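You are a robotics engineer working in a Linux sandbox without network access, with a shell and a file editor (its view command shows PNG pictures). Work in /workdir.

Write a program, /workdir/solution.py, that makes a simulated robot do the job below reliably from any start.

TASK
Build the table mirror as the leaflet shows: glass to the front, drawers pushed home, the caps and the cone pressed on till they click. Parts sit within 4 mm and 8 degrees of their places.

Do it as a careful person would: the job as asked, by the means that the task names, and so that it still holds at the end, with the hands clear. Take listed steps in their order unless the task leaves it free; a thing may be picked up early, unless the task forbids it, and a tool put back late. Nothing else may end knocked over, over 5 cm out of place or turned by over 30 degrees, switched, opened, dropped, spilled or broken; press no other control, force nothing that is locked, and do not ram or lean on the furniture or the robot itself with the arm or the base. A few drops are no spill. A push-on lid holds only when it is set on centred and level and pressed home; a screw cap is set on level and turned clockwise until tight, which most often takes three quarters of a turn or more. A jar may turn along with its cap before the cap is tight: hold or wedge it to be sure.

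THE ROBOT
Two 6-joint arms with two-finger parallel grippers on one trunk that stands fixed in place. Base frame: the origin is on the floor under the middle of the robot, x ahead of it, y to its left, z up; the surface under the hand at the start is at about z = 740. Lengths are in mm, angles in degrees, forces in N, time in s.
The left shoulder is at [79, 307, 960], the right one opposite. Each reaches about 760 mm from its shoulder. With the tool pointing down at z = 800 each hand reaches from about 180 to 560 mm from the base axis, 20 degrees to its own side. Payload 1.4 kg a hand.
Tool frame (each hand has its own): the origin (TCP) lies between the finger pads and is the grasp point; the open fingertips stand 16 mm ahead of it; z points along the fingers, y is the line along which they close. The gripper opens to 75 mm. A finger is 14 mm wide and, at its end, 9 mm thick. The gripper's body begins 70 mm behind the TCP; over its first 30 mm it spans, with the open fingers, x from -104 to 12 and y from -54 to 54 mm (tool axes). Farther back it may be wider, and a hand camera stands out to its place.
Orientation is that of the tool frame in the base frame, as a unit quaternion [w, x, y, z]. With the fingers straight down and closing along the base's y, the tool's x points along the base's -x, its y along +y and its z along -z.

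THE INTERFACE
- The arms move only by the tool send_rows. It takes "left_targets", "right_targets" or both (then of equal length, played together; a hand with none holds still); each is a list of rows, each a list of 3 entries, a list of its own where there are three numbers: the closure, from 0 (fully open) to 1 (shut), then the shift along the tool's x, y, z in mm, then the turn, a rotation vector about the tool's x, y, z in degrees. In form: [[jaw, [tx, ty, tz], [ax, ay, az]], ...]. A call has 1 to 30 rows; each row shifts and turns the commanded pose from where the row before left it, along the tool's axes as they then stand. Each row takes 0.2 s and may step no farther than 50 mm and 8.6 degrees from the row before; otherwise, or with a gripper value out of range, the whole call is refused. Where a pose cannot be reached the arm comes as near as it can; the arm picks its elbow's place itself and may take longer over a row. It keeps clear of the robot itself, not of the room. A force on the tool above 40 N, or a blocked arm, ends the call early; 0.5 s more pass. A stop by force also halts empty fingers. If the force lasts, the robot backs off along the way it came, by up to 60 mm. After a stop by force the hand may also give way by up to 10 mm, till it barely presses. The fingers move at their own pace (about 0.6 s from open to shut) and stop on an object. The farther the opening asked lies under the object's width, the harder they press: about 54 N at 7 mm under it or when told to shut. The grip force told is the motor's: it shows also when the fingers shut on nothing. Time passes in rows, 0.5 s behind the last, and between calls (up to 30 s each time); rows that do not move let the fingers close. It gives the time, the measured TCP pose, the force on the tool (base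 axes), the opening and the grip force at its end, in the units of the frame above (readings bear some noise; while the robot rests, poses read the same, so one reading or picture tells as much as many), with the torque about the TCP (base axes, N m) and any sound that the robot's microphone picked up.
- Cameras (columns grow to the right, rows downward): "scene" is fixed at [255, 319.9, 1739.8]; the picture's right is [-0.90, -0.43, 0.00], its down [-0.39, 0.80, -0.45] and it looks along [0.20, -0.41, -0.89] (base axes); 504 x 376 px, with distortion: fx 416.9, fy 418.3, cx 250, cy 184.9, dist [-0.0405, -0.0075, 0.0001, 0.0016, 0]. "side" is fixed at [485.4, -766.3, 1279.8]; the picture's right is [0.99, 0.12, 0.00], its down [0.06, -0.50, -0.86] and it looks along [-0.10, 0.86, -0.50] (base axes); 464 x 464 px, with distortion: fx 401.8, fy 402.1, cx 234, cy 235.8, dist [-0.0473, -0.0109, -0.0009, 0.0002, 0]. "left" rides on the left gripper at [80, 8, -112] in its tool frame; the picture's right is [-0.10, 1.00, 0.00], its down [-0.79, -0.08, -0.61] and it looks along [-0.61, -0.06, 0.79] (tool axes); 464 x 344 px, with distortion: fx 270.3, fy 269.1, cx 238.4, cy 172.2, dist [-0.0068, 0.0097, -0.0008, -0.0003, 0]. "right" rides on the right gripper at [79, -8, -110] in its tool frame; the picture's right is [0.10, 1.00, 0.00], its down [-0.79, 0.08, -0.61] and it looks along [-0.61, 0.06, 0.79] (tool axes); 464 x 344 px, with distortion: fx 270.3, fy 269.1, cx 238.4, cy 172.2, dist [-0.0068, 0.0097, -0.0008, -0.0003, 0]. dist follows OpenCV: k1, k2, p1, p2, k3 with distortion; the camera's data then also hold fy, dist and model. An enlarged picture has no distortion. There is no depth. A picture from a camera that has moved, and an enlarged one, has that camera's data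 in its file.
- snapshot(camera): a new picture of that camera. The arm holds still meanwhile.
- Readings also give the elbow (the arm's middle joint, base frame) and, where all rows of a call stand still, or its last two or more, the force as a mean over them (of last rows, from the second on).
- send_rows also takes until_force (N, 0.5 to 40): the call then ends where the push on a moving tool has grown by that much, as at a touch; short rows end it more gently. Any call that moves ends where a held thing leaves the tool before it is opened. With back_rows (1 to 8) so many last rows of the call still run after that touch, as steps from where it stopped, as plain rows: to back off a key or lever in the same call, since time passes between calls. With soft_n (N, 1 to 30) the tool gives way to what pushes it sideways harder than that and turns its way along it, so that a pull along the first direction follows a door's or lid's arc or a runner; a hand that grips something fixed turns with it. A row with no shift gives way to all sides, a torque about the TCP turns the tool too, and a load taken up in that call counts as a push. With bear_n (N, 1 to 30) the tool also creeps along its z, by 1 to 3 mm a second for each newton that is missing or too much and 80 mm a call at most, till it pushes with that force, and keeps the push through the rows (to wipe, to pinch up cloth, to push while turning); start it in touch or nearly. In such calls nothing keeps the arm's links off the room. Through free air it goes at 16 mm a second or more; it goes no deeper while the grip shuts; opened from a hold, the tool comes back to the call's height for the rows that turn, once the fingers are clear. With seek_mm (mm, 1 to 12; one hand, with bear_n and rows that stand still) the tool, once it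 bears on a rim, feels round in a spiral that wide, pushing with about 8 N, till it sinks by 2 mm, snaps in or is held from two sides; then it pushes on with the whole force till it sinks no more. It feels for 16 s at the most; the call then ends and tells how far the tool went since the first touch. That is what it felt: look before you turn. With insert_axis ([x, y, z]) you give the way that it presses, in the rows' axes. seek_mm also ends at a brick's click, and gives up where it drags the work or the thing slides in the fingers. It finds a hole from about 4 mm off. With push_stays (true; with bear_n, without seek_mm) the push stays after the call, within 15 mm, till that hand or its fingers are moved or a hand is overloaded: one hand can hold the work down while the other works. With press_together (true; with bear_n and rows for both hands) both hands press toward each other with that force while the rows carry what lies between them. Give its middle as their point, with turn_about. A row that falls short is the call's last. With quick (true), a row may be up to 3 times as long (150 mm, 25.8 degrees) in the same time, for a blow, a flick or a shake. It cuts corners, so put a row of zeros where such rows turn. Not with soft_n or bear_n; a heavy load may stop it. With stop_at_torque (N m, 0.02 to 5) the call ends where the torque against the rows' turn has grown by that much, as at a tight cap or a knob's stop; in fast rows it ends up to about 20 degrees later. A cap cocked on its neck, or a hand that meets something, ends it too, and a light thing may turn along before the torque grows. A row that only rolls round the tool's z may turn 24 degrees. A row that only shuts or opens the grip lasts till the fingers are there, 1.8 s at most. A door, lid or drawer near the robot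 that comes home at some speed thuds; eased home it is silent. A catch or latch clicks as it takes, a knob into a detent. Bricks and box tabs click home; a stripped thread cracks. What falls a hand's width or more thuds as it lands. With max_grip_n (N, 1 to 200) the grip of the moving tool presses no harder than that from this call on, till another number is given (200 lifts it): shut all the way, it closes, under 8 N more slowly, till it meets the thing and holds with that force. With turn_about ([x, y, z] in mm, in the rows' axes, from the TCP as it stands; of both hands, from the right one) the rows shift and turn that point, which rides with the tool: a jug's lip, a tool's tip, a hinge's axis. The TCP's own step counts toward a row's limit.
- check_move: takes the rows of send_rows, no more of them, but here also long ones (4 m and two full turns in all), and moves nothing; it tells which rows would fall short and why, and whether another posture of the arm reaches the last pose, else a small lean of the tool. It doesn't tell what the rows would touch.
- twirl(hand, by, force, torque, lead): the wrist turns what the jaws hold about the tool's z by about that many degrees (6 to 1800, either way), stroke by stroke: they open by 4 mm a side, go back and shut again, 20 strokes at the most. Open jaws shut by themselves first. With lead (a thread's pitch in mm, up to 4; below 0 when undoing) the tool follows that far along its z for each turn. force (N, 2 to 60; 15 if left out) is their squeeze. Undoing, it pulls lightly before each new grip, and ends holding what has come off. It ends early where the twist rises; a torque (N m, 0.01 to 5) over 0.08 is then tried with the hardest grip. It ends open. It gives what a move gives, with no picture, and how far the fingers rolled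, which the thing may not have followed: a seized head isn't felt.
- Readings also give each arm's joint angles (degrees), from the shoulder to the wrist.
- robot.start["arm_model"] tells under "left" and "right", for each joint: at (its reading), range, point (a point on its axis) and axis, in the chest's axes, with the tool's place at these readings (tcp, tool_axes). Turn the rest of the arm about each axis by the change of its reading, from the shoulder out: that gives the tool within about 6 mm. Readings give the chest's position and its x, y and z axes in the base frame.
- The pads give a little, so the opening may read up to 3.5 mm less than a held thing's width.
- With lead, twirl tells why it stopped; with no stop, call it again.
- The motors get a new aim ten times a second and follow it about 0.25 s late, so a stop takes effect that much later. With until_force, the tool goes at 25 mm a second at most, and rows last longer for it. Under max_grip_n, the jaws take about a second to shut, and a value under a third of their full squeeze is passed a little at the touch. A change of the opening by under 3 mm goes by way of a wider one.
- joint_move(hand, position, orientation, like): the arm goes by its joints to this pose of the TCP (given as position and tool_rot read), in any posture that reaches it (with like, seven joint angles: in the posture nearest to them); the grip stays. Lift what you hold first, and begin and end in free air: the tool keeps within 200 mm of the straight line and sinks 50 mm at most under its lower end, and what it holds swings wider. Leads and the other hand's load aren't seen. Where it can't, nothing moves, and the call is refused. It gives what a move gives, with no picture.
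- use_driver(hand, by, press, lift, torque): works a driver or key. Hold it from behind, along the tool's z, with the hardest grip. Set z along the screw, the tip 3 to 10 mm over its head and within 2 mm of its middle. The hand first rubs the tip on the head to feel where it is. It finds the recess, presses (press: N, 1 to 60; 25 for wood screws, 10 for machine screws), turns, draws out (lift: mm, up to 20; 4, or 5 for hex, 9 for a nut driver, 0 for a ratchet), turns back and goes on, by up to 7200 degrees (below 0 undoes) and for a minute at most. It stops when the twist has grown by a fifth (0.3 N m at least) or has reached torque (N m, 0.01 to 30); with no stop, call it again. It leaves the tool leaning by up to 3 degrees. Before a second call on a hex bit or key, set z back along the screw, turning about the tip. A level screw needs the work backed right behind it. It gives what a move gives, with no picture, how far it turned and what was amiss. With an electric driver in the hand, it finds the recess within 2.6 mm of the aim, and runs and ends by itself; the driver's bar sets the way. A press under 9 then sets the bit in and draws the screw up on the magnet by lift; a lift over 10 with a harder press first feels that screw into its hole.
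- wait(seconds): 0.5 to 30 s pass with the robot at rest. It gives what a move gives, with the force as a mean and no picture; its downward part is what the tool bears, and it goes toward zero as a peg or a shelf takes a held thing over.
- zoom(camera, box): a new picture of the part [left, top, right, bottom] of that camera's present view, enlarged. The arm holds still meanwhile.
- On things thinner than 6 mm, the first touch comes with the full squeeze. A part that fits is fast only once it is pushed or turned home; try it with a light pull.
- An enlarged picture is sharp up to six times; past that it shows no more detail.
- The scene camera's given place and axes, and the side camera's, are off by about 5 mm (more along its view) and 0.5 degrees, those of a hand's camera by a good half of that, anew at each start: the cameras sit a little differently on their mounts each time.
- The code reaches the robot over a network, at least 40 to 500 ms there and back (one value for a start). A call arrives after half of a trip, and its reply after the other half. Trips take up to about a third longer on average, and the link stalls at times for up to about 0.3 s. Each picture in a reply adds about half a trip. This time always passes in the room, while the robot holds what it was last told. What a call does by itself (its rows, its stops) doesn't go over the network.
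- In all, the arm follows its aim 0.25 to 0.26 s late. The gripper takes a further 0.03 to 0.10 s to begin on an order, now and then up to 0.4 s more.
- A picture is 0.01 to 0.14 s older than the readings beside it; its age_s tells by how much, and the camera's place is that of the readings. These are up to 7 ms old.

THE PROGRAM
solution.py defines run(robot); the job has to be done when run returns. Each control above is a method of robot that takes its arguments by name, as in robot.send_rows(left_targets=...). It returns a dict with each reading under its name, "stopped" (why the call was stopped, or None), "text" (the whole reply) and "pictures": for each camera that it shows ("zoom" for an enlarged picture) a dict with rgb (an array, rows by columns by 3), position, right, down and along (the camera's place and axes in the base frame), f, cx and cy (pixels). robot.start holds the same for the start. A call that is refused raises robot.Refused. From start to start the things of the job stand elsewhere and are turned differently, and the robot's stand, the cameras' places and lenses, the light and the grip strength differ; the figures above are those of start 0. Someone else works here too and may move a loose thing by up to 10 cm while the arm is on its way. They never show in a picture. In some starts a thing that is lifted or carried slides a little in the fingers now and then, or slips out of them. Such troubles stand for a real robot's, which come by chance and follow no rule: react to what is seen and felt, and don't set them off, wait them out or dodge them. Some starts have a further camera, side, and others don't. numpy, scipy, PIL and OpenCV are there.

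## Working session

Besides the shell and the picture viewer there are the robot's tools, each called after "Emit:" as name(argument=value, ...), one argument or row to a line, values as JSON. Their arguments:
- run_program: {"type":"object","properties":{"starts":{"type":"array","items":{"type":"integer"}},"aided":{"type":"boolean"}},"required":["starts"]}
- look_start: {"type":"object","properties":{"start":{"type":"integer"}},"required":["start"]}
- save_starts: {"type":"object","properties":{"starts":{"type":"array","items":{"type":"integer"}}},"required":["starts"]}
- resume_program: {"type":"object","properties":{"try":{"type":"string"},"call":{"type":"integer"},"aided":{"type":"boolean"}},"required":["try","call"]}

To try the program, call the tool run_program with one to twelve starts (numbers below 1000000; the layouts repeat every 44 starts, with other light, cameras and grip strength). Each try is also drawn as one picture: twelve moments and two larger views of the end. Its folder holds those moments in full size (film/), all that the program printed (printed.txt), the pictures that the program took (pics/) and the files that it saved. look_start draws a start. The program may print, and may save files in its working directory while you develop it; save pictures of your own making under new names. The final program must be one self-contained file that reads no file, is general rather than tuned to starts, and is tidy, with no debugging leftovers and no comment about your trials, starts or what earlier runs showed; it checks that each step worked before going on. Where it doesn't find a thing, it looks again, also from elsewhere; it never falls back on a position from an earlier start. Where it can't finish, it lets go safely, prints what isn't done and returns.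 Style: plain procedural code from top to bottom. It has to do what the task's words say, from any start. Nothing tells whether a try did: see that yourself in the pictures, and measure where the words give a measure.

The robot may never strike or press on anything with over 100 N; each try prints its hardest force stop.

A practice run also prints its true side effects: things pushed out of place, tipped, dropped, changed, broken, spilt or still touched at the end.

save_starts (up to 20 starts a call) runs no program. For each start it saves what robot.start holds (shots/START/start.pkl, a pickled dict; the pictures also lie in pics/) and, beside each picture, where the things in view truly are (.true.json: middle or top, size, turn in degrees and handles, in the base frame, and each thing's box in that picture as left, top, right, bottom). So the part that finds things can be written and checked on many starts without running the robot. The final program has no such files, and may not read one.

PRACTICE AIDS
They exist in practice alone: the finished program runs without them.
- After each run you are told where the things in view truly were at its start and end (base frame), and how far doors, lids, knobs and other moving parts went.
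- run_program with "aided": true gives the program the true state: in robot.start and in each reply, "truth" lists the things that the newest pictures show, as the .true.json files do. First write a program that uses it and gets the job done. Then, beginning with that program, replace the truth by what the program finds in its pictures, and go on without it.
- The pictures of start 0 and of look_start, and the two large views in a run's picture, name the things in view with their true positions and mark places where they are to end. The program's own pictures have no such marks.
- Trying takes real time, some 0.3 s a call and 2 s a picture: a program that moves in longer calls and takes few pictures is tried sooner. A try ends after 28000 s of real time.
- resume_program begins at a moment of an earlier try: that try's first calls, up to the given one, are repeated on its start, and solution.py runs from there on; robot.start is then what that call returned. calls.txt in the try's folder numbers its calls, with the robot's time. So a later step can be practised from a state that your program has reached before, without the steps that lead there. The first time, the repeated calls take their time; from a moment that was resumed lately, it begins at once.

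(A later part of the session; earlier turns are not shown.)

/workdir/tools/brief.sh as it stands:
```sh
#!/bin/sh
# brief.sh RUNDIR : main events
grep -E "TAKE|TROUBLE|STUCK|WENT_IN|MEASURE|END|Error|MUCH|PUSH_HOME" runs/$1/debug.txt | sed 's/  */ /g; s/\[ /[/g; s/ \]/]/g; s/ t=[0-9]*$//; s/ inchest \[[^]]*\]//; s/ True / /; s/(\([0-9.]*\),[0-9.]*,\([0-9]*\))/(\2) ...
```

```bash
cd /workdir; grep -n "green" runs/036_start104/debug.txt | cut -c1-170 | sed -n 1,40p; echo; awk -F'[][]' '$2>=376 && $2<=445' runs/036_start71/debug.txt | grep -v "chest moved\|LOOK" | cut -c1-170
```

```text
8:[11] SEEK green drawer 1 0.62(0.73,0.78,134) 0.50(0.73,0.55,131) 0.50(0.73,0.55,131) 0.65(0.75,0.80,133) 0.47(0.69,0.55,130) at [242.4 265.8 764.9] up [0. 0. 1.] t1 tru
281:[195] BRING green drawer t=489
282:[195] TAKE green drawer left pitch -12 w 58 cost 7.5 t=491
285:[199] LOOK l green drawer found fix [ 2.9 -1.1  0.7] m 641/690 0.81(0.92,0.83,226) 0.80(0.91,0.83,227) 0.58(0.80,0.60,214)
286:[199]    green drawer moved [-0.1 -1.1  0.4  0.  -0.5 -0.5] inchest [-256.5 -190.2    0.2] r[ 0.1 -1.1 -1.9]
288:[201] LOOK l green drawer found fix [-0.2  0.4  0.5] m 322/373
289:[201]    green drawer moved [-0.2 -0.1 -0.   0.   0.1 -0.1] inchest [-256.4 -190.4    0.2] r[ 0. -1. -2.]
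297:[206]    held green drawer slid [ 0.3 -0.3  0.1 -0.2  0.2  0.1] inchest [-210.7 -142.    70.2] r[ -0.1   0.5 -91.6]
301:[209]    held green drawer slid [-0.  -0.  -0.2 -0.2 -0.1 -0. ] inchest [-208.2 -139.5   27.6] r[  0.4  -0.1 -92.3]
308:[215] LOOK l green drawer found fix [ 0.1  0.5 -0.4] m 696/770 0.83(0.91,0.88,230) 0.83(0.90,0.88,230) 0.56(0.79,0.58,218)
309:[215]    green drawer moved [-0.4  0.8  0.7 -0.5 -0.  -0.1] inchest [-210.  -141.9    0. ] r[  0.4  -0.4 -92.1]
310:[215] TAKE green drawer left pitch 12 w 58 cost 7.2 t=536
312:[218] LOOK l green drawer found fix [-1.1 -0.5  0. ] m 647/783 0.71(0.79,0.85,172) 0.71(0.79,0.85,168) 0.61(0.66,0.90,158)
313:[218]    green drawer moved [-0.3 -0.  -0.7 -0.3  0.1 -0. ] inchest [-209.9 -142.2   -0.9] r[  0.6  -0.7 -92.2]
315:[220] LOOK l green drawer found fix [ 0.5 -0.1  0.5] m 234/298
316:[220]    green drawer moved [-0.1 -0.5 -0.2  0.1 -0.   0. ] inchest [-209.5 -142.4   -1. ] r[  0.5  -0.6 -92.2]
328:[228]    held green drawer slid [-0.1 -0.2 -0.   0.   0.9 -0.2] inchest [ -65.6 -154.6   62.2] r[-1.2 -0.1  0.2]
335:[232]    held green drawer slid [ 0.7  0.1 -1.1  0.1 -0.  -0.2] inchest [ -64.9 -152.7   15.2] r[-0.3  0.   0.1]
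336:[233] ACROSS r 0.68(0.77,0.84,498) 0.60(0.71,0.79,138) held green drawer by [-0.5  0.3  0.4  0.  -0.1  0.2] inchest [ -65.1 -152.4   15.5] r[-0.3 -0.1  0.3]
342:[237]    held green drawer slid [ 0.6 -0.1 -0.1 -0.   0.2  0.2] inchest [ -62.3 -146.8   15.5] r[ 0.  -0.2 -0.6]
343:[238] ACROSS r 0.68(0.76,0.86,476) 0.62(0.74,0.77,142) held green drawer by [-0.4  0.6  0.3  0.2 -0.1  0.2] inchest [ -62.3 -146.1   15.3] r[ 0.3 -0.3 -0.4]
349:[242]    held green drawer slid [ 0.5 -0.1 -0.2 -0.   0.2  0.2] inchest [ -64.8 -145.    15. ] r[-0.1  0.5  0. ]
350:[243] ACROSS r 0.68(0.76,0.86,475) 0.60(0.73,0.75,138) held green drawer by [-0.4  0.7  0.2  0.1  0.   0.2] inchest [ -64.8 -144.2   14.9] r[0.1 0.5 0.2]
359:[247] WENT_IN green drawer []
366:[252] MEASURE green drawer True 0.77(0.89,0.81,521) off [  0.4 -46.4   0.6] inchest [-63.7 -92.2  12.2] r[ 0.7  0.1 -0.1]
367:[252] PUSH_HOME green drawer t=612
385:[264] MEASURE green drawer True 0.65(0.73,0.86,62) off [ 0.5 -2.2 -0. ] inchest [-63.3 -48.2  12.1] r[ 0.  -0.   0.4]
389:[267] MEASURE green drawer False 0.22(0.73,0.00,10) NONE
393:[270] MEASURE green drawer True 0.68(0.76,0.84,57) off [ 0.3 -2.3 -0. ] inchest [-63.5 -48.3  12.1] r[0.  0.  0.3]
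394:[270] TROUBLE not well seated: green drawer
404:[278] PUSH_HOME green drawer t=661
418:[288] MEASURE green drawer True 0.68(0.73,0.89,59) off [ 0.4  0.3 -0. ] inchest [-63.3 -45.7  12.1] r[0.  0.  0.4]
837:[549] MEASURE green drawer True 0.65(0.78,0.77,30) off [ 0.3  1.1 -0. ] inchest [-63.5 -44.9  12.1] r[0.  0.  0.3]

[376]    mirror moved [ 0.   0.  -0.  -0.2  0.  -0.1] inchest [194.  124.   65.1] r[ 0.2  0.  -0. ]
[377]   r 2 d[-0.5  3.8 -7.3]  p[ 572.7 -184.3  858.3] F[-3.6 -0.4  0.8] gap 47.4 
[378]   r 1 d[0. 0. 0.] {'max_grip_n': 40} p[ 572.7 -184.7  857.7] F[-0.5 -0.3 -1.1] gap 9.6 
[379]   r 4 d[ 0.   0.3 23.8]  p[ 572.  -185.3  879.9] F[-1.4 -0.3 -1.8] gap 9.6 
[379] APPROACH t=860
[380]   r 18 d[-80.8 200.2 148.2]  p[ 488.6   17.3 1025.7] F[2.8 0.6 0.4] gap 9.5 
[381]   l 13 d[ -23.9 -259.4   28.6]  p[ 272.8  123.2 1030. ] F[-0.3  0.5 -0.6] gap 74.6 
[383]    held mirror slid MUCH [-0.6 -0.   3.4 -0.  12.8 -0. ] inchest [  9.7  22.8 222.7] r[ -0.3 -13.    0.4]
[384]   r 16 d[  3.9   3.8 -41.5]  p[493.3  16.9 980.8] F[ 2.9  1.2 -1.1] gap 9.5 
[384] LINE_UP t=879
[387]    held mirror slid [ 0.2  0.  -0.3  0.   1.1  0. ] inchest [  1.1  27.5 179.3] r[-0.3 -1.5 -0.1]
[388] ACROSS l 0.73(0.79,0.90,442) 0.42(0.49,0.80,337) held mirror by [-2.8  0.   0.3 -0.  -0.   0. ] inchest [ -1.7  27.5 179.5] r[-0.3 -1.6 -0.1]
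[389]   r 5 d[-1.4 -2.8 -5.5]  p[491.2  14.4 976.9] F[ 0.9  0.4 -1. ] gap 9.5 
[392]    held mirror slid [ 0.3  0.  -0.5  0.   0.4 -0. ] inchest [  0.6  26.2 176.8] r[ 0.3 -0.2  0.1]
[393] ACROSS l 0.70(0.75,0.91,457) 0.46(0.53,0.82,334) held mirror by [-1.2 -0.   0.9 -0.   0.6  0. ] inchest [ -0.3  26.2 177.7] r[0.3 0.4 0.1]
[394]   r 25 d[  0.5   0.2 -14.9]  p[491.2  13.6 962.7] F[-1.5 -1.  -1.8] gap 9.5 
[394]    lag [-1.   0.5 -0.7]
[395]   r 5 d[  0.1   0.3 -13.3]  p[492.8  15.6 950.1] F[1.3 0.8 1.1] gap 9.5 
[395]    lag [ 0.9 -0.9 -1.3]
[396]   r 5 d[  0.3   0.7 -13.3]  p[493.1  19.9 947.4] F[-1.5 -0.7  8.2] gap 9.6 
[396]    lag [  5.2  -0.9 -11.6]
[396] STUCK mirror []
[397]   r 11 d[-0.  -0.8 43.6]  p[490.8  15.6 977.1] F[ 0.4 -0.5 -1.4] gap 9.6 
[397] LINE_UP t=913
[400]    held mirror slid [ 0.2  0.  -0.5  0.   0.9 -0. ] inchest [  1.2  27.1 177.6] r[-0.3 -0.7 -0.4]
[401] ACROSS l 0.71(0.76,0.91,458) 0.49(0.54,0.86,337) held mirror by [ 1.1 -0.  -0.4  0.   0.9 -0. ] inchest [  2.8  27.1 177.2] r[-0.3  0.2 -0.4]
[402]   r 4 d[-0.4  3.1 -2.4]  p[490.7  18.2 977.3] F[-0.7  0.  -0.9] gap 9.6 
[405]    held mirror slid [ 0.4  0.  -0.4  0.   0.3 -0. ] inchest [  1.3  26.6 177.1] r[ 0.1 -0.5 -0.1]
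[406] ACROSS l 0.70(0.75,0.89,450) 0.50(0.54,0.89,337) held mirror by [-0.8  0.   0.3  0.   0.7  0. ] inchest [  0.8  26.6 177.4] r[ 0.1  0.2 -0.1]
[407]   r 25 d[  0.2   1.1 -14.7]  p[490.5  19.4 961.7] F[-1.4 -0.2 -1.6] gap 9.6 
[407]    lag [0.1 0.4 0.9]
[408]   r 5 d[  0.1   0.2 -13.3]  p[491.9  20.2 948.7] F[-0.3 -0.6 -0.5] gap 9.6 
[408]    lag [ 0.8 -0.9  0.6]
[409]   r 5 d[  0.3   0.5 -13.3]  p[492.9  23.3 944.8] F[-0.4 -1.1  7.6] gap 9.6 
[409]    lag [ 3.9 -1.7 -8.5]
[409] WENT_IN mirror []
[412]    held mirror slid [ 0.2  0.   0.   0.   0.3 -0. ] inchest [ -4.3  27.2 146.7] r[1.  1.4 0.1]
[413] ACROSS l 0.59(0.65,0.89,444) 0.64(0.69,0.91,330) held mirror by [-0.1  0.  -0.3 -0.   1.4  0. ] inchest [ -4.1  27.2 146.4] r[1.  2.8 0.1]
[414]   r 7 d[ 1.5 -0.7 10.2]  p[493.   21.3 947. ] F[-1.3 -1.   0.5] gap 9.6 
[415]   r 2 d[-0.4 -2.1 -0.8]  p[493.3  19.5 947.1] F[1.6 1.  2.3] gap 9.6 
[416]   r 2 d[-0.7 -0.3 -0.9]  p[493.   18.8 946.2] F[-2.  -0.5 -0.5] gap 9.6 
[416] LET_GO t=963
[417]   r 1 d[0. 0. 0.]  p[492.1  18.3 944.7] F[1.  1.1 0.5] gap 19.6 
[418]   r 6 d[ -2.7 -41.9  24.5]  p[490.3 -23.7 968.1] F[ 2.1  0.9 -1.2] gap 19.6 
[418] INSPECT t=966
[419]   r 26 d[-283.4   53.6  266.5]  p[ 154.4 -364.9  999.3] F[ 0.4 -0.4  0.4] gap 19.6 
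[420]   l 4 d[ 34.5 -56.7 -30.2]  p[ 301.2   58.9 1003.1] F[-0.6  1.  -0.9] gap 74.6 
[422] MEASURE mirror True 0.60(0.63,0.94,494) off [-2.7  0.3  0.8] inchest [ -2.7  26.8 138.5] r[-0.6 -0.2 -0.1]
[423]   l 8 d[ 89.7  43.9 -66.9]  p[364.4 133.4 929.7] F[0.4 0.5 0.6] gap 74.6 
[425] MEASURE mirror True 0.66(0.69,0.94,481) off [-3.6 -0.3  0.1] inchest [ -3.6  26.2 137.8] r[ 0.7 -0.4  0.7]
[426]   l 12 d[  -2.5 -170.7   37.2]  p[272.3 -18.  966.5] F[-1.5  2.6 -0.8] gap 74.6 
[428] MEASURE mirror True 0.64(0.66,0.95,468) off [-1.2 -0.9  0.6] inchest [ -1.2  25.6 138.3] r[-0.3 -0.  -0.1]
[428] TROUBLE not well seated: mirror
[428] RECOVER t=986
[429]   r 0 d0 {'seconds': 1.0} p[ 154.5 -364.9  999.4] F[ 0.4 -0.7  0.3] gap 19.6 
[429] SURVEY t=988
[430]   l 20 d[-171.3  365.    17.9]  p[151.1 366.  994.8] F[-0.8 -0.1 -1.7] gap 74.6 
[435] STOCK missing [] chest est [474.4  27.6 785. ] y-94.9 t0.0
[435] NEXT_STEP t=996
[435] CENTRE_MIRROR t=996
[435] TAKE mirror right pitch 45 w 9.8 cost 0.8 t=996
[436]   r 26 d[-131.   377.2   58.2]  p[488.3  -8.7 969.4] F[-2.9 -2.7 -0.8] gap 47.6 
[438]    mirror moved [ 0.5  1.4  0.8 -0.3  0.9 -0.6] inchest [ -5.   26.6 138.6] r[-0.2 -0.7  0.1]
[439]   r 6 d[  3.3  33.3 -27.2] {'until_force': 18} p[491.6  23.9 943.6] F[-1.3 -1.1 -0.1] gap 47.6 
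[440]    mirror moved [-0.3  0.4 -0.1 -0.2  0.1  0.5] inchest [ -5.4  26.2 138.5] r[-0.2 -0.9  0.7]
[441]   r 2 d[ 0.4  6.1 -6.4]  p[493.   29.9 937.6] F[-2.6 -1.4 -0.1] gap 47.6 
[442]   r 1 d[0. 0. 0.] {'max_grip_n': 40} p[492.7  30.3 936. ] F[-0.1 -0.7 -0.2] gap 9.4 
[443]   r 1 d[-0.6 -0.3  1.8]  p[492.3  29.2 936.6] F[-1.9 -0.2 -0.4] gap 9.4 
[444]   r 3 d[-0.3 -3.7  1.5]  p[491.5  26.3 937.2] F[-1.9 -1.1 -2.2] gap 9.4 
[445]   r 2 d[ 0.5 -0.8  0.8]  p[492.6  24.5 939.1] F[-0.6  0.  -0.8] gap 9.4 
```

```bash
cd /workdir
cp -r src v/src_036; du -sh runs; df -h /workdir | tail -1
```

```text
9.1G	runs
/dev/vda        252G   11G   71G  14% /
```

Emit:
run_program(
  starts=[88,89,91,92,93,94,95,96],
)

```text
start 88: the program ran to its end; ended at 773 s after 475 calls; force stops 0; side effects: none; picture: runs/037_start88/film.png
truly, at the start (base frame, mm): cream drawer chest middle [517.0, -57.0, 785.0], turned -89.0 degrees; green mini drawer middle [396.0, 186.0, 765.0], turned -89.0 degrees; pink mini drawer middle [543.0, 189.0, 765.0], turned -89.0 degrees; purple mini drawer middle [397.0, 96.0, 765.0], turned -89.0 degrees; gold mirror post middle [485.0, -232.0, 805.0], turned -89.0 degrees; gold mirror post middle [486.0, -312.0, 805.0], turned -89.0 degrees; round pink mirror middle [576.0, -271.0, 812.0], turned -89.0 degrees; blue earring dish middle [373.0, -65.0, 756.0], turned 11.0 degrees; white post cap middle [369.0, -204.0, 759.0], turned -6.0 degrees; white post cap middle [386.0, -269.0, 759.0], turned -89.0 degrees; yellow ring cone middle [387.0, -329.0, 773.0], turned -89.0 degrees; white washing basket middle [575.0, 390.0, 785.0], turned 180.0 degrees; lilac t-shirt middle [598.0, 398.0, 788.0]; folded lilac t-shirt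 middle [519.0, -584.0, 769.0], turned -89.0 degrees; folded lilac t-shirt middle [536.0, -579.0, 749.0], turned -91.0 degrees
truly, at the end (base frame, mm): cream drawer chest middle [448.0, -99.0, 785.0], turned -129.0 degrees; green mini drawer middle [484.0, -44.0, 777.0], turned -129.0 degrees; pink mini drawer middle [444.0, -94.0, 777.0], turned -129.0 degrees; purple mini drawer middle [403.0, -144.0, 777.0], turned -130.0 degrees; gold mirror post middle [422.0, -173.0, 853.0], turned -129.0 degrees; gold mirror post middle [515.0, -58.0, 853.0], turned 51.0 degrees; round pink mirror middle [470.0, -114.0, 885.0], turned -129.0 degrees; blue earring dish middle [458.0, -55.0, 808.0], turned -15.0 degrees; white post cap middle [422.0, -173.0, 910.0], turned -31.0 degrees; white post cap middle [515.0, -58.0, 910.0], turned -53.0 degrees; yellow ring cone middle [400.0, -124.0, 825.0], turned 158.0 degrees
truly, parts that move: pink gift box right front ear turns from 90 (shut) to 0 (open) degrees: -0 at the start, -0 to -0 on the way, -0 at the end; pink gift box right side turns from 90 (shut) to 0 (open) degrees: -0 at the start, -0 to -0 on the way, -0 at the end; pink gift box right back ear turns from 90 (shut) to 0 (open) degrees: 0 at the start, 0 to 0 on the way, 0 at the end
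Trouble: the dish is not seen where it was
The mirror is built.

start 89: the program ran to its end; ended at 816 s after 533 calls; force stops 0; side effects: none; picture: runs/037_start89/film.png
truly, at the start (base frame, mm): cream drawer chest middle [373.0, 108.0, 785.0], turned 170.0 degrees; green mini drawer middle [340.0, 339.0, 765.0], turned -95.0 degrees; pink mini drawer middle [487.0, 326.0, 765.0], turned -95.0 degrees; purple mini drawer middle [332.0, 249.0, 765.0], turned -95.0 degrees; gold mirror post middle [384.0, -87.0, 805.0], turned -95.0 degrees; gold mirror post middle [377.0, -166.0, 805.0], turned -95.0 degrees; round pink mirror middle [470.0, -135.0, 812.0], turned -95.0 degrees; blue earring dish middle [382.0, 3.0, 756.0], turned -83.0 degrees; white post cap middle [274.0, -45.0, 759.0], turned -37.0 degrees; white post cap middle [281.0, -112.0, 759.0], turned -95.0 degrees; yellow ring cone middle [265.0, -155.0, 773.0], turned 9.0 degrees; folded lilac t-shirt middle [419.0, -434.0, 769.0], turned -89.0 degrees; green felt board middle [389.0, 79.0, 744.0], turned -95.0 degrees; folded lilac t-shirt middle [436.0, -429.0, 749.0], turned -91.0 degrees; wooden parts stand middle [425.0, -131.0, 781.0], turned -95.0 degrees
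truly, at the end (base frame, mm): cream drawer chest middle [463.0, 91.0, 785.0], turned -95.0 degrees; green mini drawer middle [460.0, 155.0, 777.0], turned -96.0 degrees; pink mini drawer middle [456.0, 92.0, 777.0], turned -96.0 degrees; purple mini drawer middle [451.0, 27.0, 777.0], turned -96.0 degrees; gold mirror post middle [483.0, 15.0, 853.0], turned -95.0 degrees; gold mirror post middle [496.0, 162.0, 853.0], turned -95.0 degrees; round pink mirror middle [490.0, 90.0, 885.0], turned -95.0 degrees; blue earring dish middle [449.0, 132.0, 808.0], turned -133.0 degrees; white post cap middle [483.0, 15.0, 910.0], turned -12.0 degrees; white post cap middle [496.0, 162.0, 910.0], turned -70.0 degrees; yellow ring cone middle [437.0, 43.0, 825.0], turned 95.0 degrees; folded lilac t-shirt middle [419.0, -434.0, 769.0], turned -89.0 degrees; folded lilac t-shirt middle [436.0, -429.0, 749.0], turned -91.0 degrees; wooden parts stand middle [425.0, -131.0, 781.0], turned -95.0 degrees; white washing basket middle [475.0, 540.0, 785.0], turned -180.0 degrees; green felt board middle [389.0, 79.0, 744.0], turned -95.0 degrees
Trouble: the pink drawer is not seen where it was
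Trouble: not well seated: purple drawer
The mirror is built.

start 91: the program ran to its end; ended at 1009 s after 485 calls; force stops 0; side effects: none; picture: runs/037_start91/film.png
truly, at the start (base frame, mm): cream drawer chest middle [519.0, 85.0, 782.0], turned -93.0 degrees; green mini drawer middle [317.0, 245.0, 765.0], turned -92.0 degrees; pink mini drawer middle [464.0, 239.0, 765.0], turned -92.0 degrees; purple mini drawer middle [313.0, 155.0, 765.0], turned -92.0 degrees; gold mirror post middle [381.0, -178.0, 805.0], turned -92.0 degrees; gold mirror post middle [378.0, -258.0, 805.0], turned -92.0 degrees; round pink mirror middle [469.0, -222.0, 812.0], turned -92.0 degrees; blue earring dish middle [285.0, -75.0, 756.0], turned 135.0 degrees; white post cap middle [294.0, -143.0, 759.0], turned -66.0 degrees; white post cap middle [280.0, -209.0, 759.0], turned -92.0 degrees; yellow ring cone middle [274.0, -258.0, 773.0], turned -103.0 degrees; green felt board middle [378.0, -13.0, 744.0], turned -92.0 degrees; folded lilac t-shirt middle [419.0, -534.0, 769.0], turned -89.0 degrees; folded lilac t-shirt middle [436.0, -529.0, 749.0], turned -91.0 degrees; wooden parts stand middle [425.0, -220.0, 781.0], turned -92.0 degrees
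truly, at the end (base frame, mm): cream drawer chest middle [415.0, -10.0, 785.0], turned -143.0 degrees; green mini drawer middle [462.0, 34.0, 777.0], turned -144.0 degrees; pink mini drawer middle [411.0, -4.0, 777.0], turned -144.0 degrees; purple mini drawer middle [361.0, -43.0, 777.0], turned -143.0 degrees; gold mirror post middle [372.0, -75.0, 853.0], turned -143.0 degrees; gold mirror post middle [490.0, 15.0, 853.0], turned -143.0 degrees; round pink mirror middle [431.0, -30.0, 885.0], turned -143.0 degrees; blue earring dish middle [436.0, 30.0, 808.0], turned -158.0 degrees; white post cap middle [372.0, -75.0, 910.0], turned -133.0 degrees; white post cap middle [490.0, 15.0, 910.0], turned -130.0 degrees; yellow ring cone middle [362.0, -22.0, 825.0], turned 137.0 degrees; folded lilac t-shirt middle [419.0, -534.0, 769.0], turned -89.0 degrees; folded lilac t-shirt middle [436.0, -529.0, 749.0], turned -91.0 degrees; wooden parts stand middle [425.0, -220.0, 781.0], turned -92.0 degrees; white washing basket middle [475.0, 440.0, 785.0], turned -180.0 degrees; lilac t-shirt middle [497.0, 448.0, 788.0]
The mirror is built.

start 92: the program ran to its end; ended at 847 s after 437 calls; force stops 0; side effects: none; picture: runs/037_start92/film.png
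truly, at the start (base frame, mm): cream drawer chest middle [440.0, 40.0, 785.0], turned -146.0 degrees; green mini drawer middle [351.0, 297.0, 765.0], turned -90.0 degrees; pink mini drawer middle [498.0, 298.0, 765.0], turned -90.0 degrees; purple mini drawer middle [352.0, 207.0, 765.0], turned -90.0 degrees; gold mirror post middle [436.0, -122.0, 805.0], turned -90.0 degrees; gold mirror post middle [437.0, -202.0, 805.0], turned -90.0 degrees; round pink mirror middle [527.0, -161.0, 812.0], turned -90.0 degrees; blue earring dish middle [584.0, 226.0, 753.0], turned -10.0 degrees; white post cap middle [336.0, -98.0, 759.0], turned -90.0 degrees; white post cap middle [336.0, -139.0, 759.0], turned -172.0 degrees; yellow ring cone middle [355.0, -218.0, 773.0], turned -93.0 degrees; green felt board middle [425.0, 43.0, 744.0], turned -90.0 degrees; folded lilac t-shirt middle [469.0, -484.0, 769.0], turned -89.0 degrees; folded lilac t-shirt middle [486.0, -479.0, 749.0], turned -91.0 degrees; wooden parts stand middle [482.0, -162.0, 781.0], turned -90.0 degrees
truly, at the end (base frame, mm): cream drawer chest middle [440.0, 40.0, 785.0], turned -146.0 degrees; green mini drawer middle [489.0, 82.0, 777.0], turned -147.0 degrees; pink mini drawer middle [436.0, 45.0, 777.0], turned -147.0 degrees; purple mini drawer middle [383.0, 9.0, 777.0], turned -147.0 degrees; gold mirror post middle [394.0, -24.0, 853.0], turned -146.0 degrees; gold mirror post middle [517.0, 60.0, 853.0], turned -145.0 degrees; round pink mirror middle [456.0, 19.0, 885.0], turned -145.0 degrees; blue earring dish middle [463.0, 77.0, 808.0], turned -78.0 degrees; white post cap middle [394.0, -24.0, 910.0], turned -170.0 degrees; white post cap middle [516.0, 60.0, 910.0], turned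 -77.0 degrees; yellow ring cone middle [387.0, 30.0, 825.0], turned -90.0 degrees; folded lilac t-shirt middle [469.0, -484.0, 769.0], turned -89.0 degrees; folded lilac t-shirt middle [486.0, -479.0, 749.0], turned -91.0 degrees
The mirror is built.

start 93: the program ran to its end; ended at 844 s after 527 calls; force stops 0; side effects: none; picture: runs/037_start93/film.png
truly, at the start (base frame, mm): cream drawer chest middle [430.0, 36.0, 785.0], turned -91.0 degrees; green mini drawer middle [318.0, 284.0, 765.0], turned -91.0 degrees; pink mini drawer middle [465.0, 281.0, 765.0], turned -91.0 degrees; purple mini drawer middle [316.0, 194.0, 765.0], turned -91.0 degrees; gold mirror post middle [392.0, -138.0, 805.0], turned -91.0 degrees; gold mirror post middle [390.0, -218.0, 805.0], turned -91.0 degrees; round pink mirror middle [481.0, -180.0, 812.0], turned -91.0 degrees; blue earring dish middle [311.0, 86.0, 756.0], turned 53.0 degrees; white post cap middle [292.0, -111.0, 759.0], turned -91.0 degrees; white post cap middle [291.0, -171.0, 759.0], turned -91.0 degrees; yellow ring cone middle [273.0, -230.0, 773.0], turned 17.0 degrees; green felt board middle [385.0, 27.0, 744.0], turned -91.0 degrees; folded lilac t-shirt middle [419.0, -484.0, 769.0], turned -89.0 degrees; folded lilac t-shirt middle [436.0, -479.0, 749.0], turned -91.0 degrees; wooden parts stand middle [436.0, -179.0, 781.0], turned -91.0 degrees; table mirror leaflet middle [665.0, -53.0, 873.0], turned -92.0 degrees
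truly, at the end (base frame, mm): cream drawer chest middle [472.0, 40.0, 785.0], turned -91.0 degrees; green mini drawer middle [467.0, 103.0, 777.0], turned -92.0 degrees; pink mini drawer middle [463.0, 40.0, 777.0], turned -93.0 degrees; purple mini drawer middle [463.0, -24.0, 777.0], turned -92.0 degrees; gold mirror post middle [500.0, 113.0, 853.0], turned -91.0 degrees; gold mirror post middle [496.0, -35.0, 853.0], turned -91.0 degrees; round pink mirror middle [498.0, 40.0, 885.0], turned -91.0 degrees; blue earring dish middle [453.0, 80.0, 808.0], turned 91.0 degrees; white post cap middle [496.0, -34.0, 910.0], turned -77.0 degrees; white post cap middle [500.0, 113.0, 910.0], turned -32.0 degrees; yellow ring cone middle [448.0, -10.0, 825.0], turned -45.0 degrees; folded lilac t-shirt middle [419.0, -484.0, 769.0], turned -89.0 degrees; folded lilac t-shirt middle [436.0, -479.0, 749.0], turned -91.0 degrees; wooden parts stand middle [436.0, -179.0, 781.0], turned -91.0 degrees; white washing basket middle [475.0, 490.0, 785.0], turned 180.0 degrees; lilac t-shirt middle [498.0, 498.0, 788.0]
Trouble: the dish has left the fingers
The mirror is built.

start 94: the program ran to its end; ended at 772 s after 490 calls; force stops 0; side effects: none; picture: runs/037_start94/film.png
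truly, at the start (base frame, mm): cream drawer chest middle [453.0, 69.0, 785.0], turned -31.0 degrees; green mini drawer middle [381.0, 299.0, 765.0], turned -94.0 degrees; pink mini drawer middle [549.0, 290.0, 765.0], turned -9.0 degrees; purple mini drawer middle [374.0, 209.0, 765.0], turned -94.0 degrees; gold mirror post middle [433.0, -126.0, 805.0], turned -94.0 degrees; gold mirror post middle [428.0, -206.0, 805.0], turned -94.0 degrees; round pink mirror middle [520.0, -172.0, 812.0], turned -94.0 degrees; blue earring dish middle [278.0, 15.0, 755.0], turned 154.0 degrees; white post cap middle [335.0, -94.0, 759.0], turned -94.0 degrees; white post cap middle [331.0, -154.0, 759.0], turned -94.0 degrees; yellow ring cone middle [327.0, -214.0, 773.0], turned -94.0 degrees; green felt board middle [435.0, 39.0, 744.0], turned -94.0 degrees; folded lilac t-shirt middle [469.0, -484.0, 769.0], turned -89.0 degrees; folded lilac t-shirt middle [486.0, -479.0, 749.0], turned -91.0 degrees; wooden parts stand middle [476.0, -169.0, 781.0], turned -94.0 degrees
truly, at the end (base frame, mm): cream drawer chest middle [494.0, 39.0, 785.0], turned -94.0 degrees; green mini drawer middle [491.0, 104.0, 777.0], turned -93.0 degrees; pink mini drawer middle [486.0, 40.0, 777.0], turned -93.0 degrees; purple mini drawer middle [483.0, -24.0, 777.0], turned -95.0 degrees; gold mirror post middle [525.0, 111.0, 853.0], turned -94.0 degrees; gold mirror post middle [515.0, -36.0, 853.0], turned -94.0 degrees; round pink mirror middle [520.0, 39.0, 885.0], turned -94.0 degrees; blue earring dish middle [477.0, 80.0, 808.0], turned -167.0 degrees; white post cap middle [515.0, -36.0, 910.0], turned -67.0 degrees; white post cap middle [525.0, 111.0, 910.0], turned -54.0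 degrees; yellow ring cone middle [469.0, -9.0, 825.0], turned -158.0 degrees; folded lilac t-shirt middle [469.0, -484.0, 769.0], turned -89.0 degrees; folded lilac t-shirt middle [486.0, -479.0, 749.0], turned -91.0 degrees
Trouble: the dish is not seen where it was
The mirror is built.

start 95: the program ran to its end; ended at 1294 s after 698 calls; force stops 0; side effects: none; picture: runs/037_start95/film.png
truly, at the start (base frame, mm): cream drawer chest middle [546.0, 47.0, 785.0], turned -98.0 degrees; green mini drawer middle [342.0, 296.0, 765.0], turned -90.0 degrees; pink mini drawer middle [489.0, 297.0, 765.0], turned -90.0 degrees; purple mini drawer middle [343.0, 206.0, 765.0], turned -90.0 degrees; gold mirror post middle [428.0, -123.0, 805.0], turned -90.0 degrees; gold mirror post middle [429.0, -203.0, 805.0], turned -90.0 degrees; round pink mirror middle [518.0, -162.0, 812.0], turned -90.0 degrees; blue earring dish middle [442.0, 199.0, 756.0], turned -138.0 degrees; white post cap middle [328.0, -99.0, 759.0], turned -90.0 degrees; white post cap middle [322.0, -168.0, 759.0], turned 88.0 degrees; yellow ring cone middle [329.0, -219.0, 773.0], turned -90.0 degrees; folded lilac t-shirt middle [469.0, -484.0, 769.0], turned -89.0 degrees; folded lilac t-shirt middle [486.0, -479.0, 749.0], turned -91.0 degrees; white washing basket middle [525.0, 490.0, 785.0], turned -180.0 degrees; lilac t-shirt middle [547.0, 498.0, 788.0]
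truly, at the end (base frame, mm): cream drawer chest middle [482.0, 53.0, 785.0], turned -89.0 degrees; green mini drawer middle [471.0, 118.0, 777.0], turned -88.0 degrees; pink mini drawer middle [475.0, 52.0, 777.0], turned -89.0 degrees; purple mini drawer middle [476.0, -11.0, 777.0], turned -90.0 degrees; gold mirror post middle [506.0, 128.0, 853.0], turned -88.0 degrees; gold mirror post middle [509.0, -20.0, 853.0], turned 91.0 degrees; round pink mirror middle [494.0, -160.0, 757.0], turned -89.0 degrees; blue earring dish middle [461.0, 93.0, 808.0], turned 150.0 degrees; white post cap middle [328.0, -99.0, 759.0], turned -90.0 degrees; white post cap middle [323.0, -168.0, 759.0], turned 88.0 degrees; yellow ring cone middle [461.0, 3.0, 825.0], turned -158.0 degrees; folded lilac t-shirt middle [469.0, -484.0, 769.0], turned -89.0 degrees; folded lilac t-shirt middle [486.0, -479.0, 749.0], turned -91.0 degrees
Trouble: the post 2 lies too far out for this grip
Trouble: the post 1 has left the fingers
Trouble: the post 1 is not seen where it was
Trouble: the mirror does not stand where it was put
Trouble: the mirror cannot be put by
Trouble: the mirror cannot be put by
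Trouble: the mirror cannot be put by
Trouble: the mirror cannot be put by
Trouble: the mirror cannot be put by
Trouble: the mirror cannot be put by
Trouble: the mirror cannot be put by
Trouble: the mirror cannot be put by
Trouble: the mirror cannot be put by
Not done: mirror, cap 1, cap 2

start 96: the program ran to its end; ended at 839 s after 470 calls; force stops 0; side effects: none; picture: runs/037_start96/film.png
truly, at the start (base frame, mm): cream drawer chest middle [418.0, -79.0, 785.0], turned -12.0 degrees; green mini drawer middle [349.0, 185.0, 765.0], turned -89.0 degrees; pink mini drawer middle [511.0, 178.0, 765.0], turned -133.0 degrees; purple mini drawer middle [350.0, 95.0, 765.0], turned -89.0 degrees; gold mirror post middle [438.0, -234.0, 805.0], turned -89.0 degrees; gold mirror post middle [439.0, -314.0, 805.0], turned -89.0 degrees; round pink mirror middle [528.0, -272.0, 812.0], turned -89.0 degrees; blue earring dish middle [619.0, 18.0, 748.0], turned 0.0 degrees; white post cap middle [348.0, -221.0, 759.0], turned 90.0 degrees; white post cap middle [338.0, -270.0, 759.0], turned -89.0 degrees; yellow ring cone middle [353.0, -349.0, 773.0], turned 28.0 degrees; wooden parts stand middle [483.0, -273.0, 781.0], turned -89.0 degrees; white washing basket middle [525.0, 390.0, 785.0], turned 180.0 degrees; lilac t-shirt middle [548.0, 398.0, 788.0]; green felt board middle [425.0, -69.0, 744.0], turned -89.0 degrees; folded lilac t-shirt middle [469.0, -584.0, 769.0], turned -89.0 degrees
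truly, at the end (base frame, mm): cream drawer chest middle [475.0, -71.0, 785.0], turned -89.0 degrees; green mini drawer middle [466.0, -7.0, 777.0], turned -89.0 degrees; pink mini drawer middle [468.0, -71.0, 777.0], turned -90.0 degrees; purple mini drawer middle [469.0, -136.0, 777.0], turned -90.0 degrees; gold mirror post middle [502.0, -145.0, 853.0], turned -89.0 degrees; gold mirror post middle [500.0, 3.0, 853.0], turned -89.0 degrees; round pink mirror middle [501.0, -70.0, 885.0], turned -89.0 degrees; blue earring dish middle [455.0, -32.0, 808.0], turned 1.0 degrees; white post cap middle [502.0, -145.0, 910.0], turned 121.0 degrees; white post cap middle [500.0, 3.0, 910.0], turned -58.0 degrees; yellow ring cone middle [453.0, -121.0, 825.0], turned -62.0 degrees; wooden parts stand middle [483.0, -273.0, 781.0], turned -89.0 degrees; white washing basket middle [525.0, 390.0, 785.0], turned 180.0 degrees; folded lilac t-shirt middle [469.0, -584.0, 769.0], turned -89.0 degrees
The mirror is built.
```

```bash
cd /workdir; sh tools/brief.sh 037_start95 "MEASURE" | tail -50
```

```text
[91] held pink slid MUCH [-0.2 -0.2 0.1 -0.1 3.1 -0.2] r[-3.1 0.8 -0.2]
[110] WENT_IN pink []
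[115] PUSH_HOME pink
[127] TAKE green left pitch 12 w 58 cost 6.9
[153] WENT_IN green []
[158] PUSH_HOME green
[172] TAKE purple left pitch 12 w 58 cost 6.1
[204] WENT_IN purple []
[209] PUSH_HOME purple
[221] TAKE cone right pitch 12 w 23.8 cost 0.3
[245] WENT_IN cone ['snap']
[250] TAKE dish left pitch 12 w 44.2 cost 0.0
[275] WENT_IN dish []
[280] TAKE post 2 left pitch 24 w 13.8 cost 0.0
[284] post 2 moved MUCH [-1. 2.1 -0.1 1.7 3. -0.2] r[0.1 -0.3 -3.3]
[284] TROUBLE the post 2 lies too far out for this grip
[294] TAKE post 2 left pitch 36 w 13.8 cost 0.8
[318] WENT_IN post 2 []
[323] TAKE post 1 right pitch 24 w 13.8 cost 0.1
[335] TROUBLE the post 1 has left the fingers
[350] TAKE post 1 right pitch 48 w 13.8 cost 8.2
[353] TROUBLE the post 1 is not seen where it was
[368] TAKE post 1 right pitch 48 w 13.8 cost 16.0
[372] post 1 moved MUCH [0.3 6.6 0.2 -0.8 0.4 8.5] r[-56.9 59.4 74.]
[375] post 1 moved MUCH [0.6 1.8 0.2 -0.1 -0. 2.5] r[-58.5 58.4 76.]
[384] held post 1 slid MUCH [-7.2 0.3 -4.4 0. -8. 0.2] r[-78.8 30.3 119.9]
[387] held post 1 slid MUCH [-1.8 -0.1 -9.1 -0.1 -9.6 -0.1] r[-77.8 29.3 121.6]
[400] TAKE post 1 left pitch -24 w 13.8 cost 1.8
[426] STUCK post 1 []
[438] WENT_IN post 1 []
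[443] TAKE mirror right pitch 56 w 9.8 cost 1.0
[474] STUCK mirror []
[490] STUCK mirror []
[501] STUCK mirror []
[522] STUCK mirror []
[543] STUCK mirror []
[559] STUCK mirror []
[580] STUCK mirror []
[596] STUCK mirror []
[617] TROUBLE the mirror does not stand where it was put
[634] TROUBLE the mirror cannot be put by
[644] TROUBLE the mirror cannot be put by
[650] TROUBLE the mirror cannot be put by
[656] TROUBLE the mirror cannot be put by
[662] TROUBLE the mirror cannot be put by
[668] TROUBLE the mirror cannot be put by
[674] TROUBLE the mirror cannot be put by
[680] TROUBLE the mirror cannot be put by
[686] TROUBLE the mirror cannot be put by
[698] END t=1811 cpu=131
```

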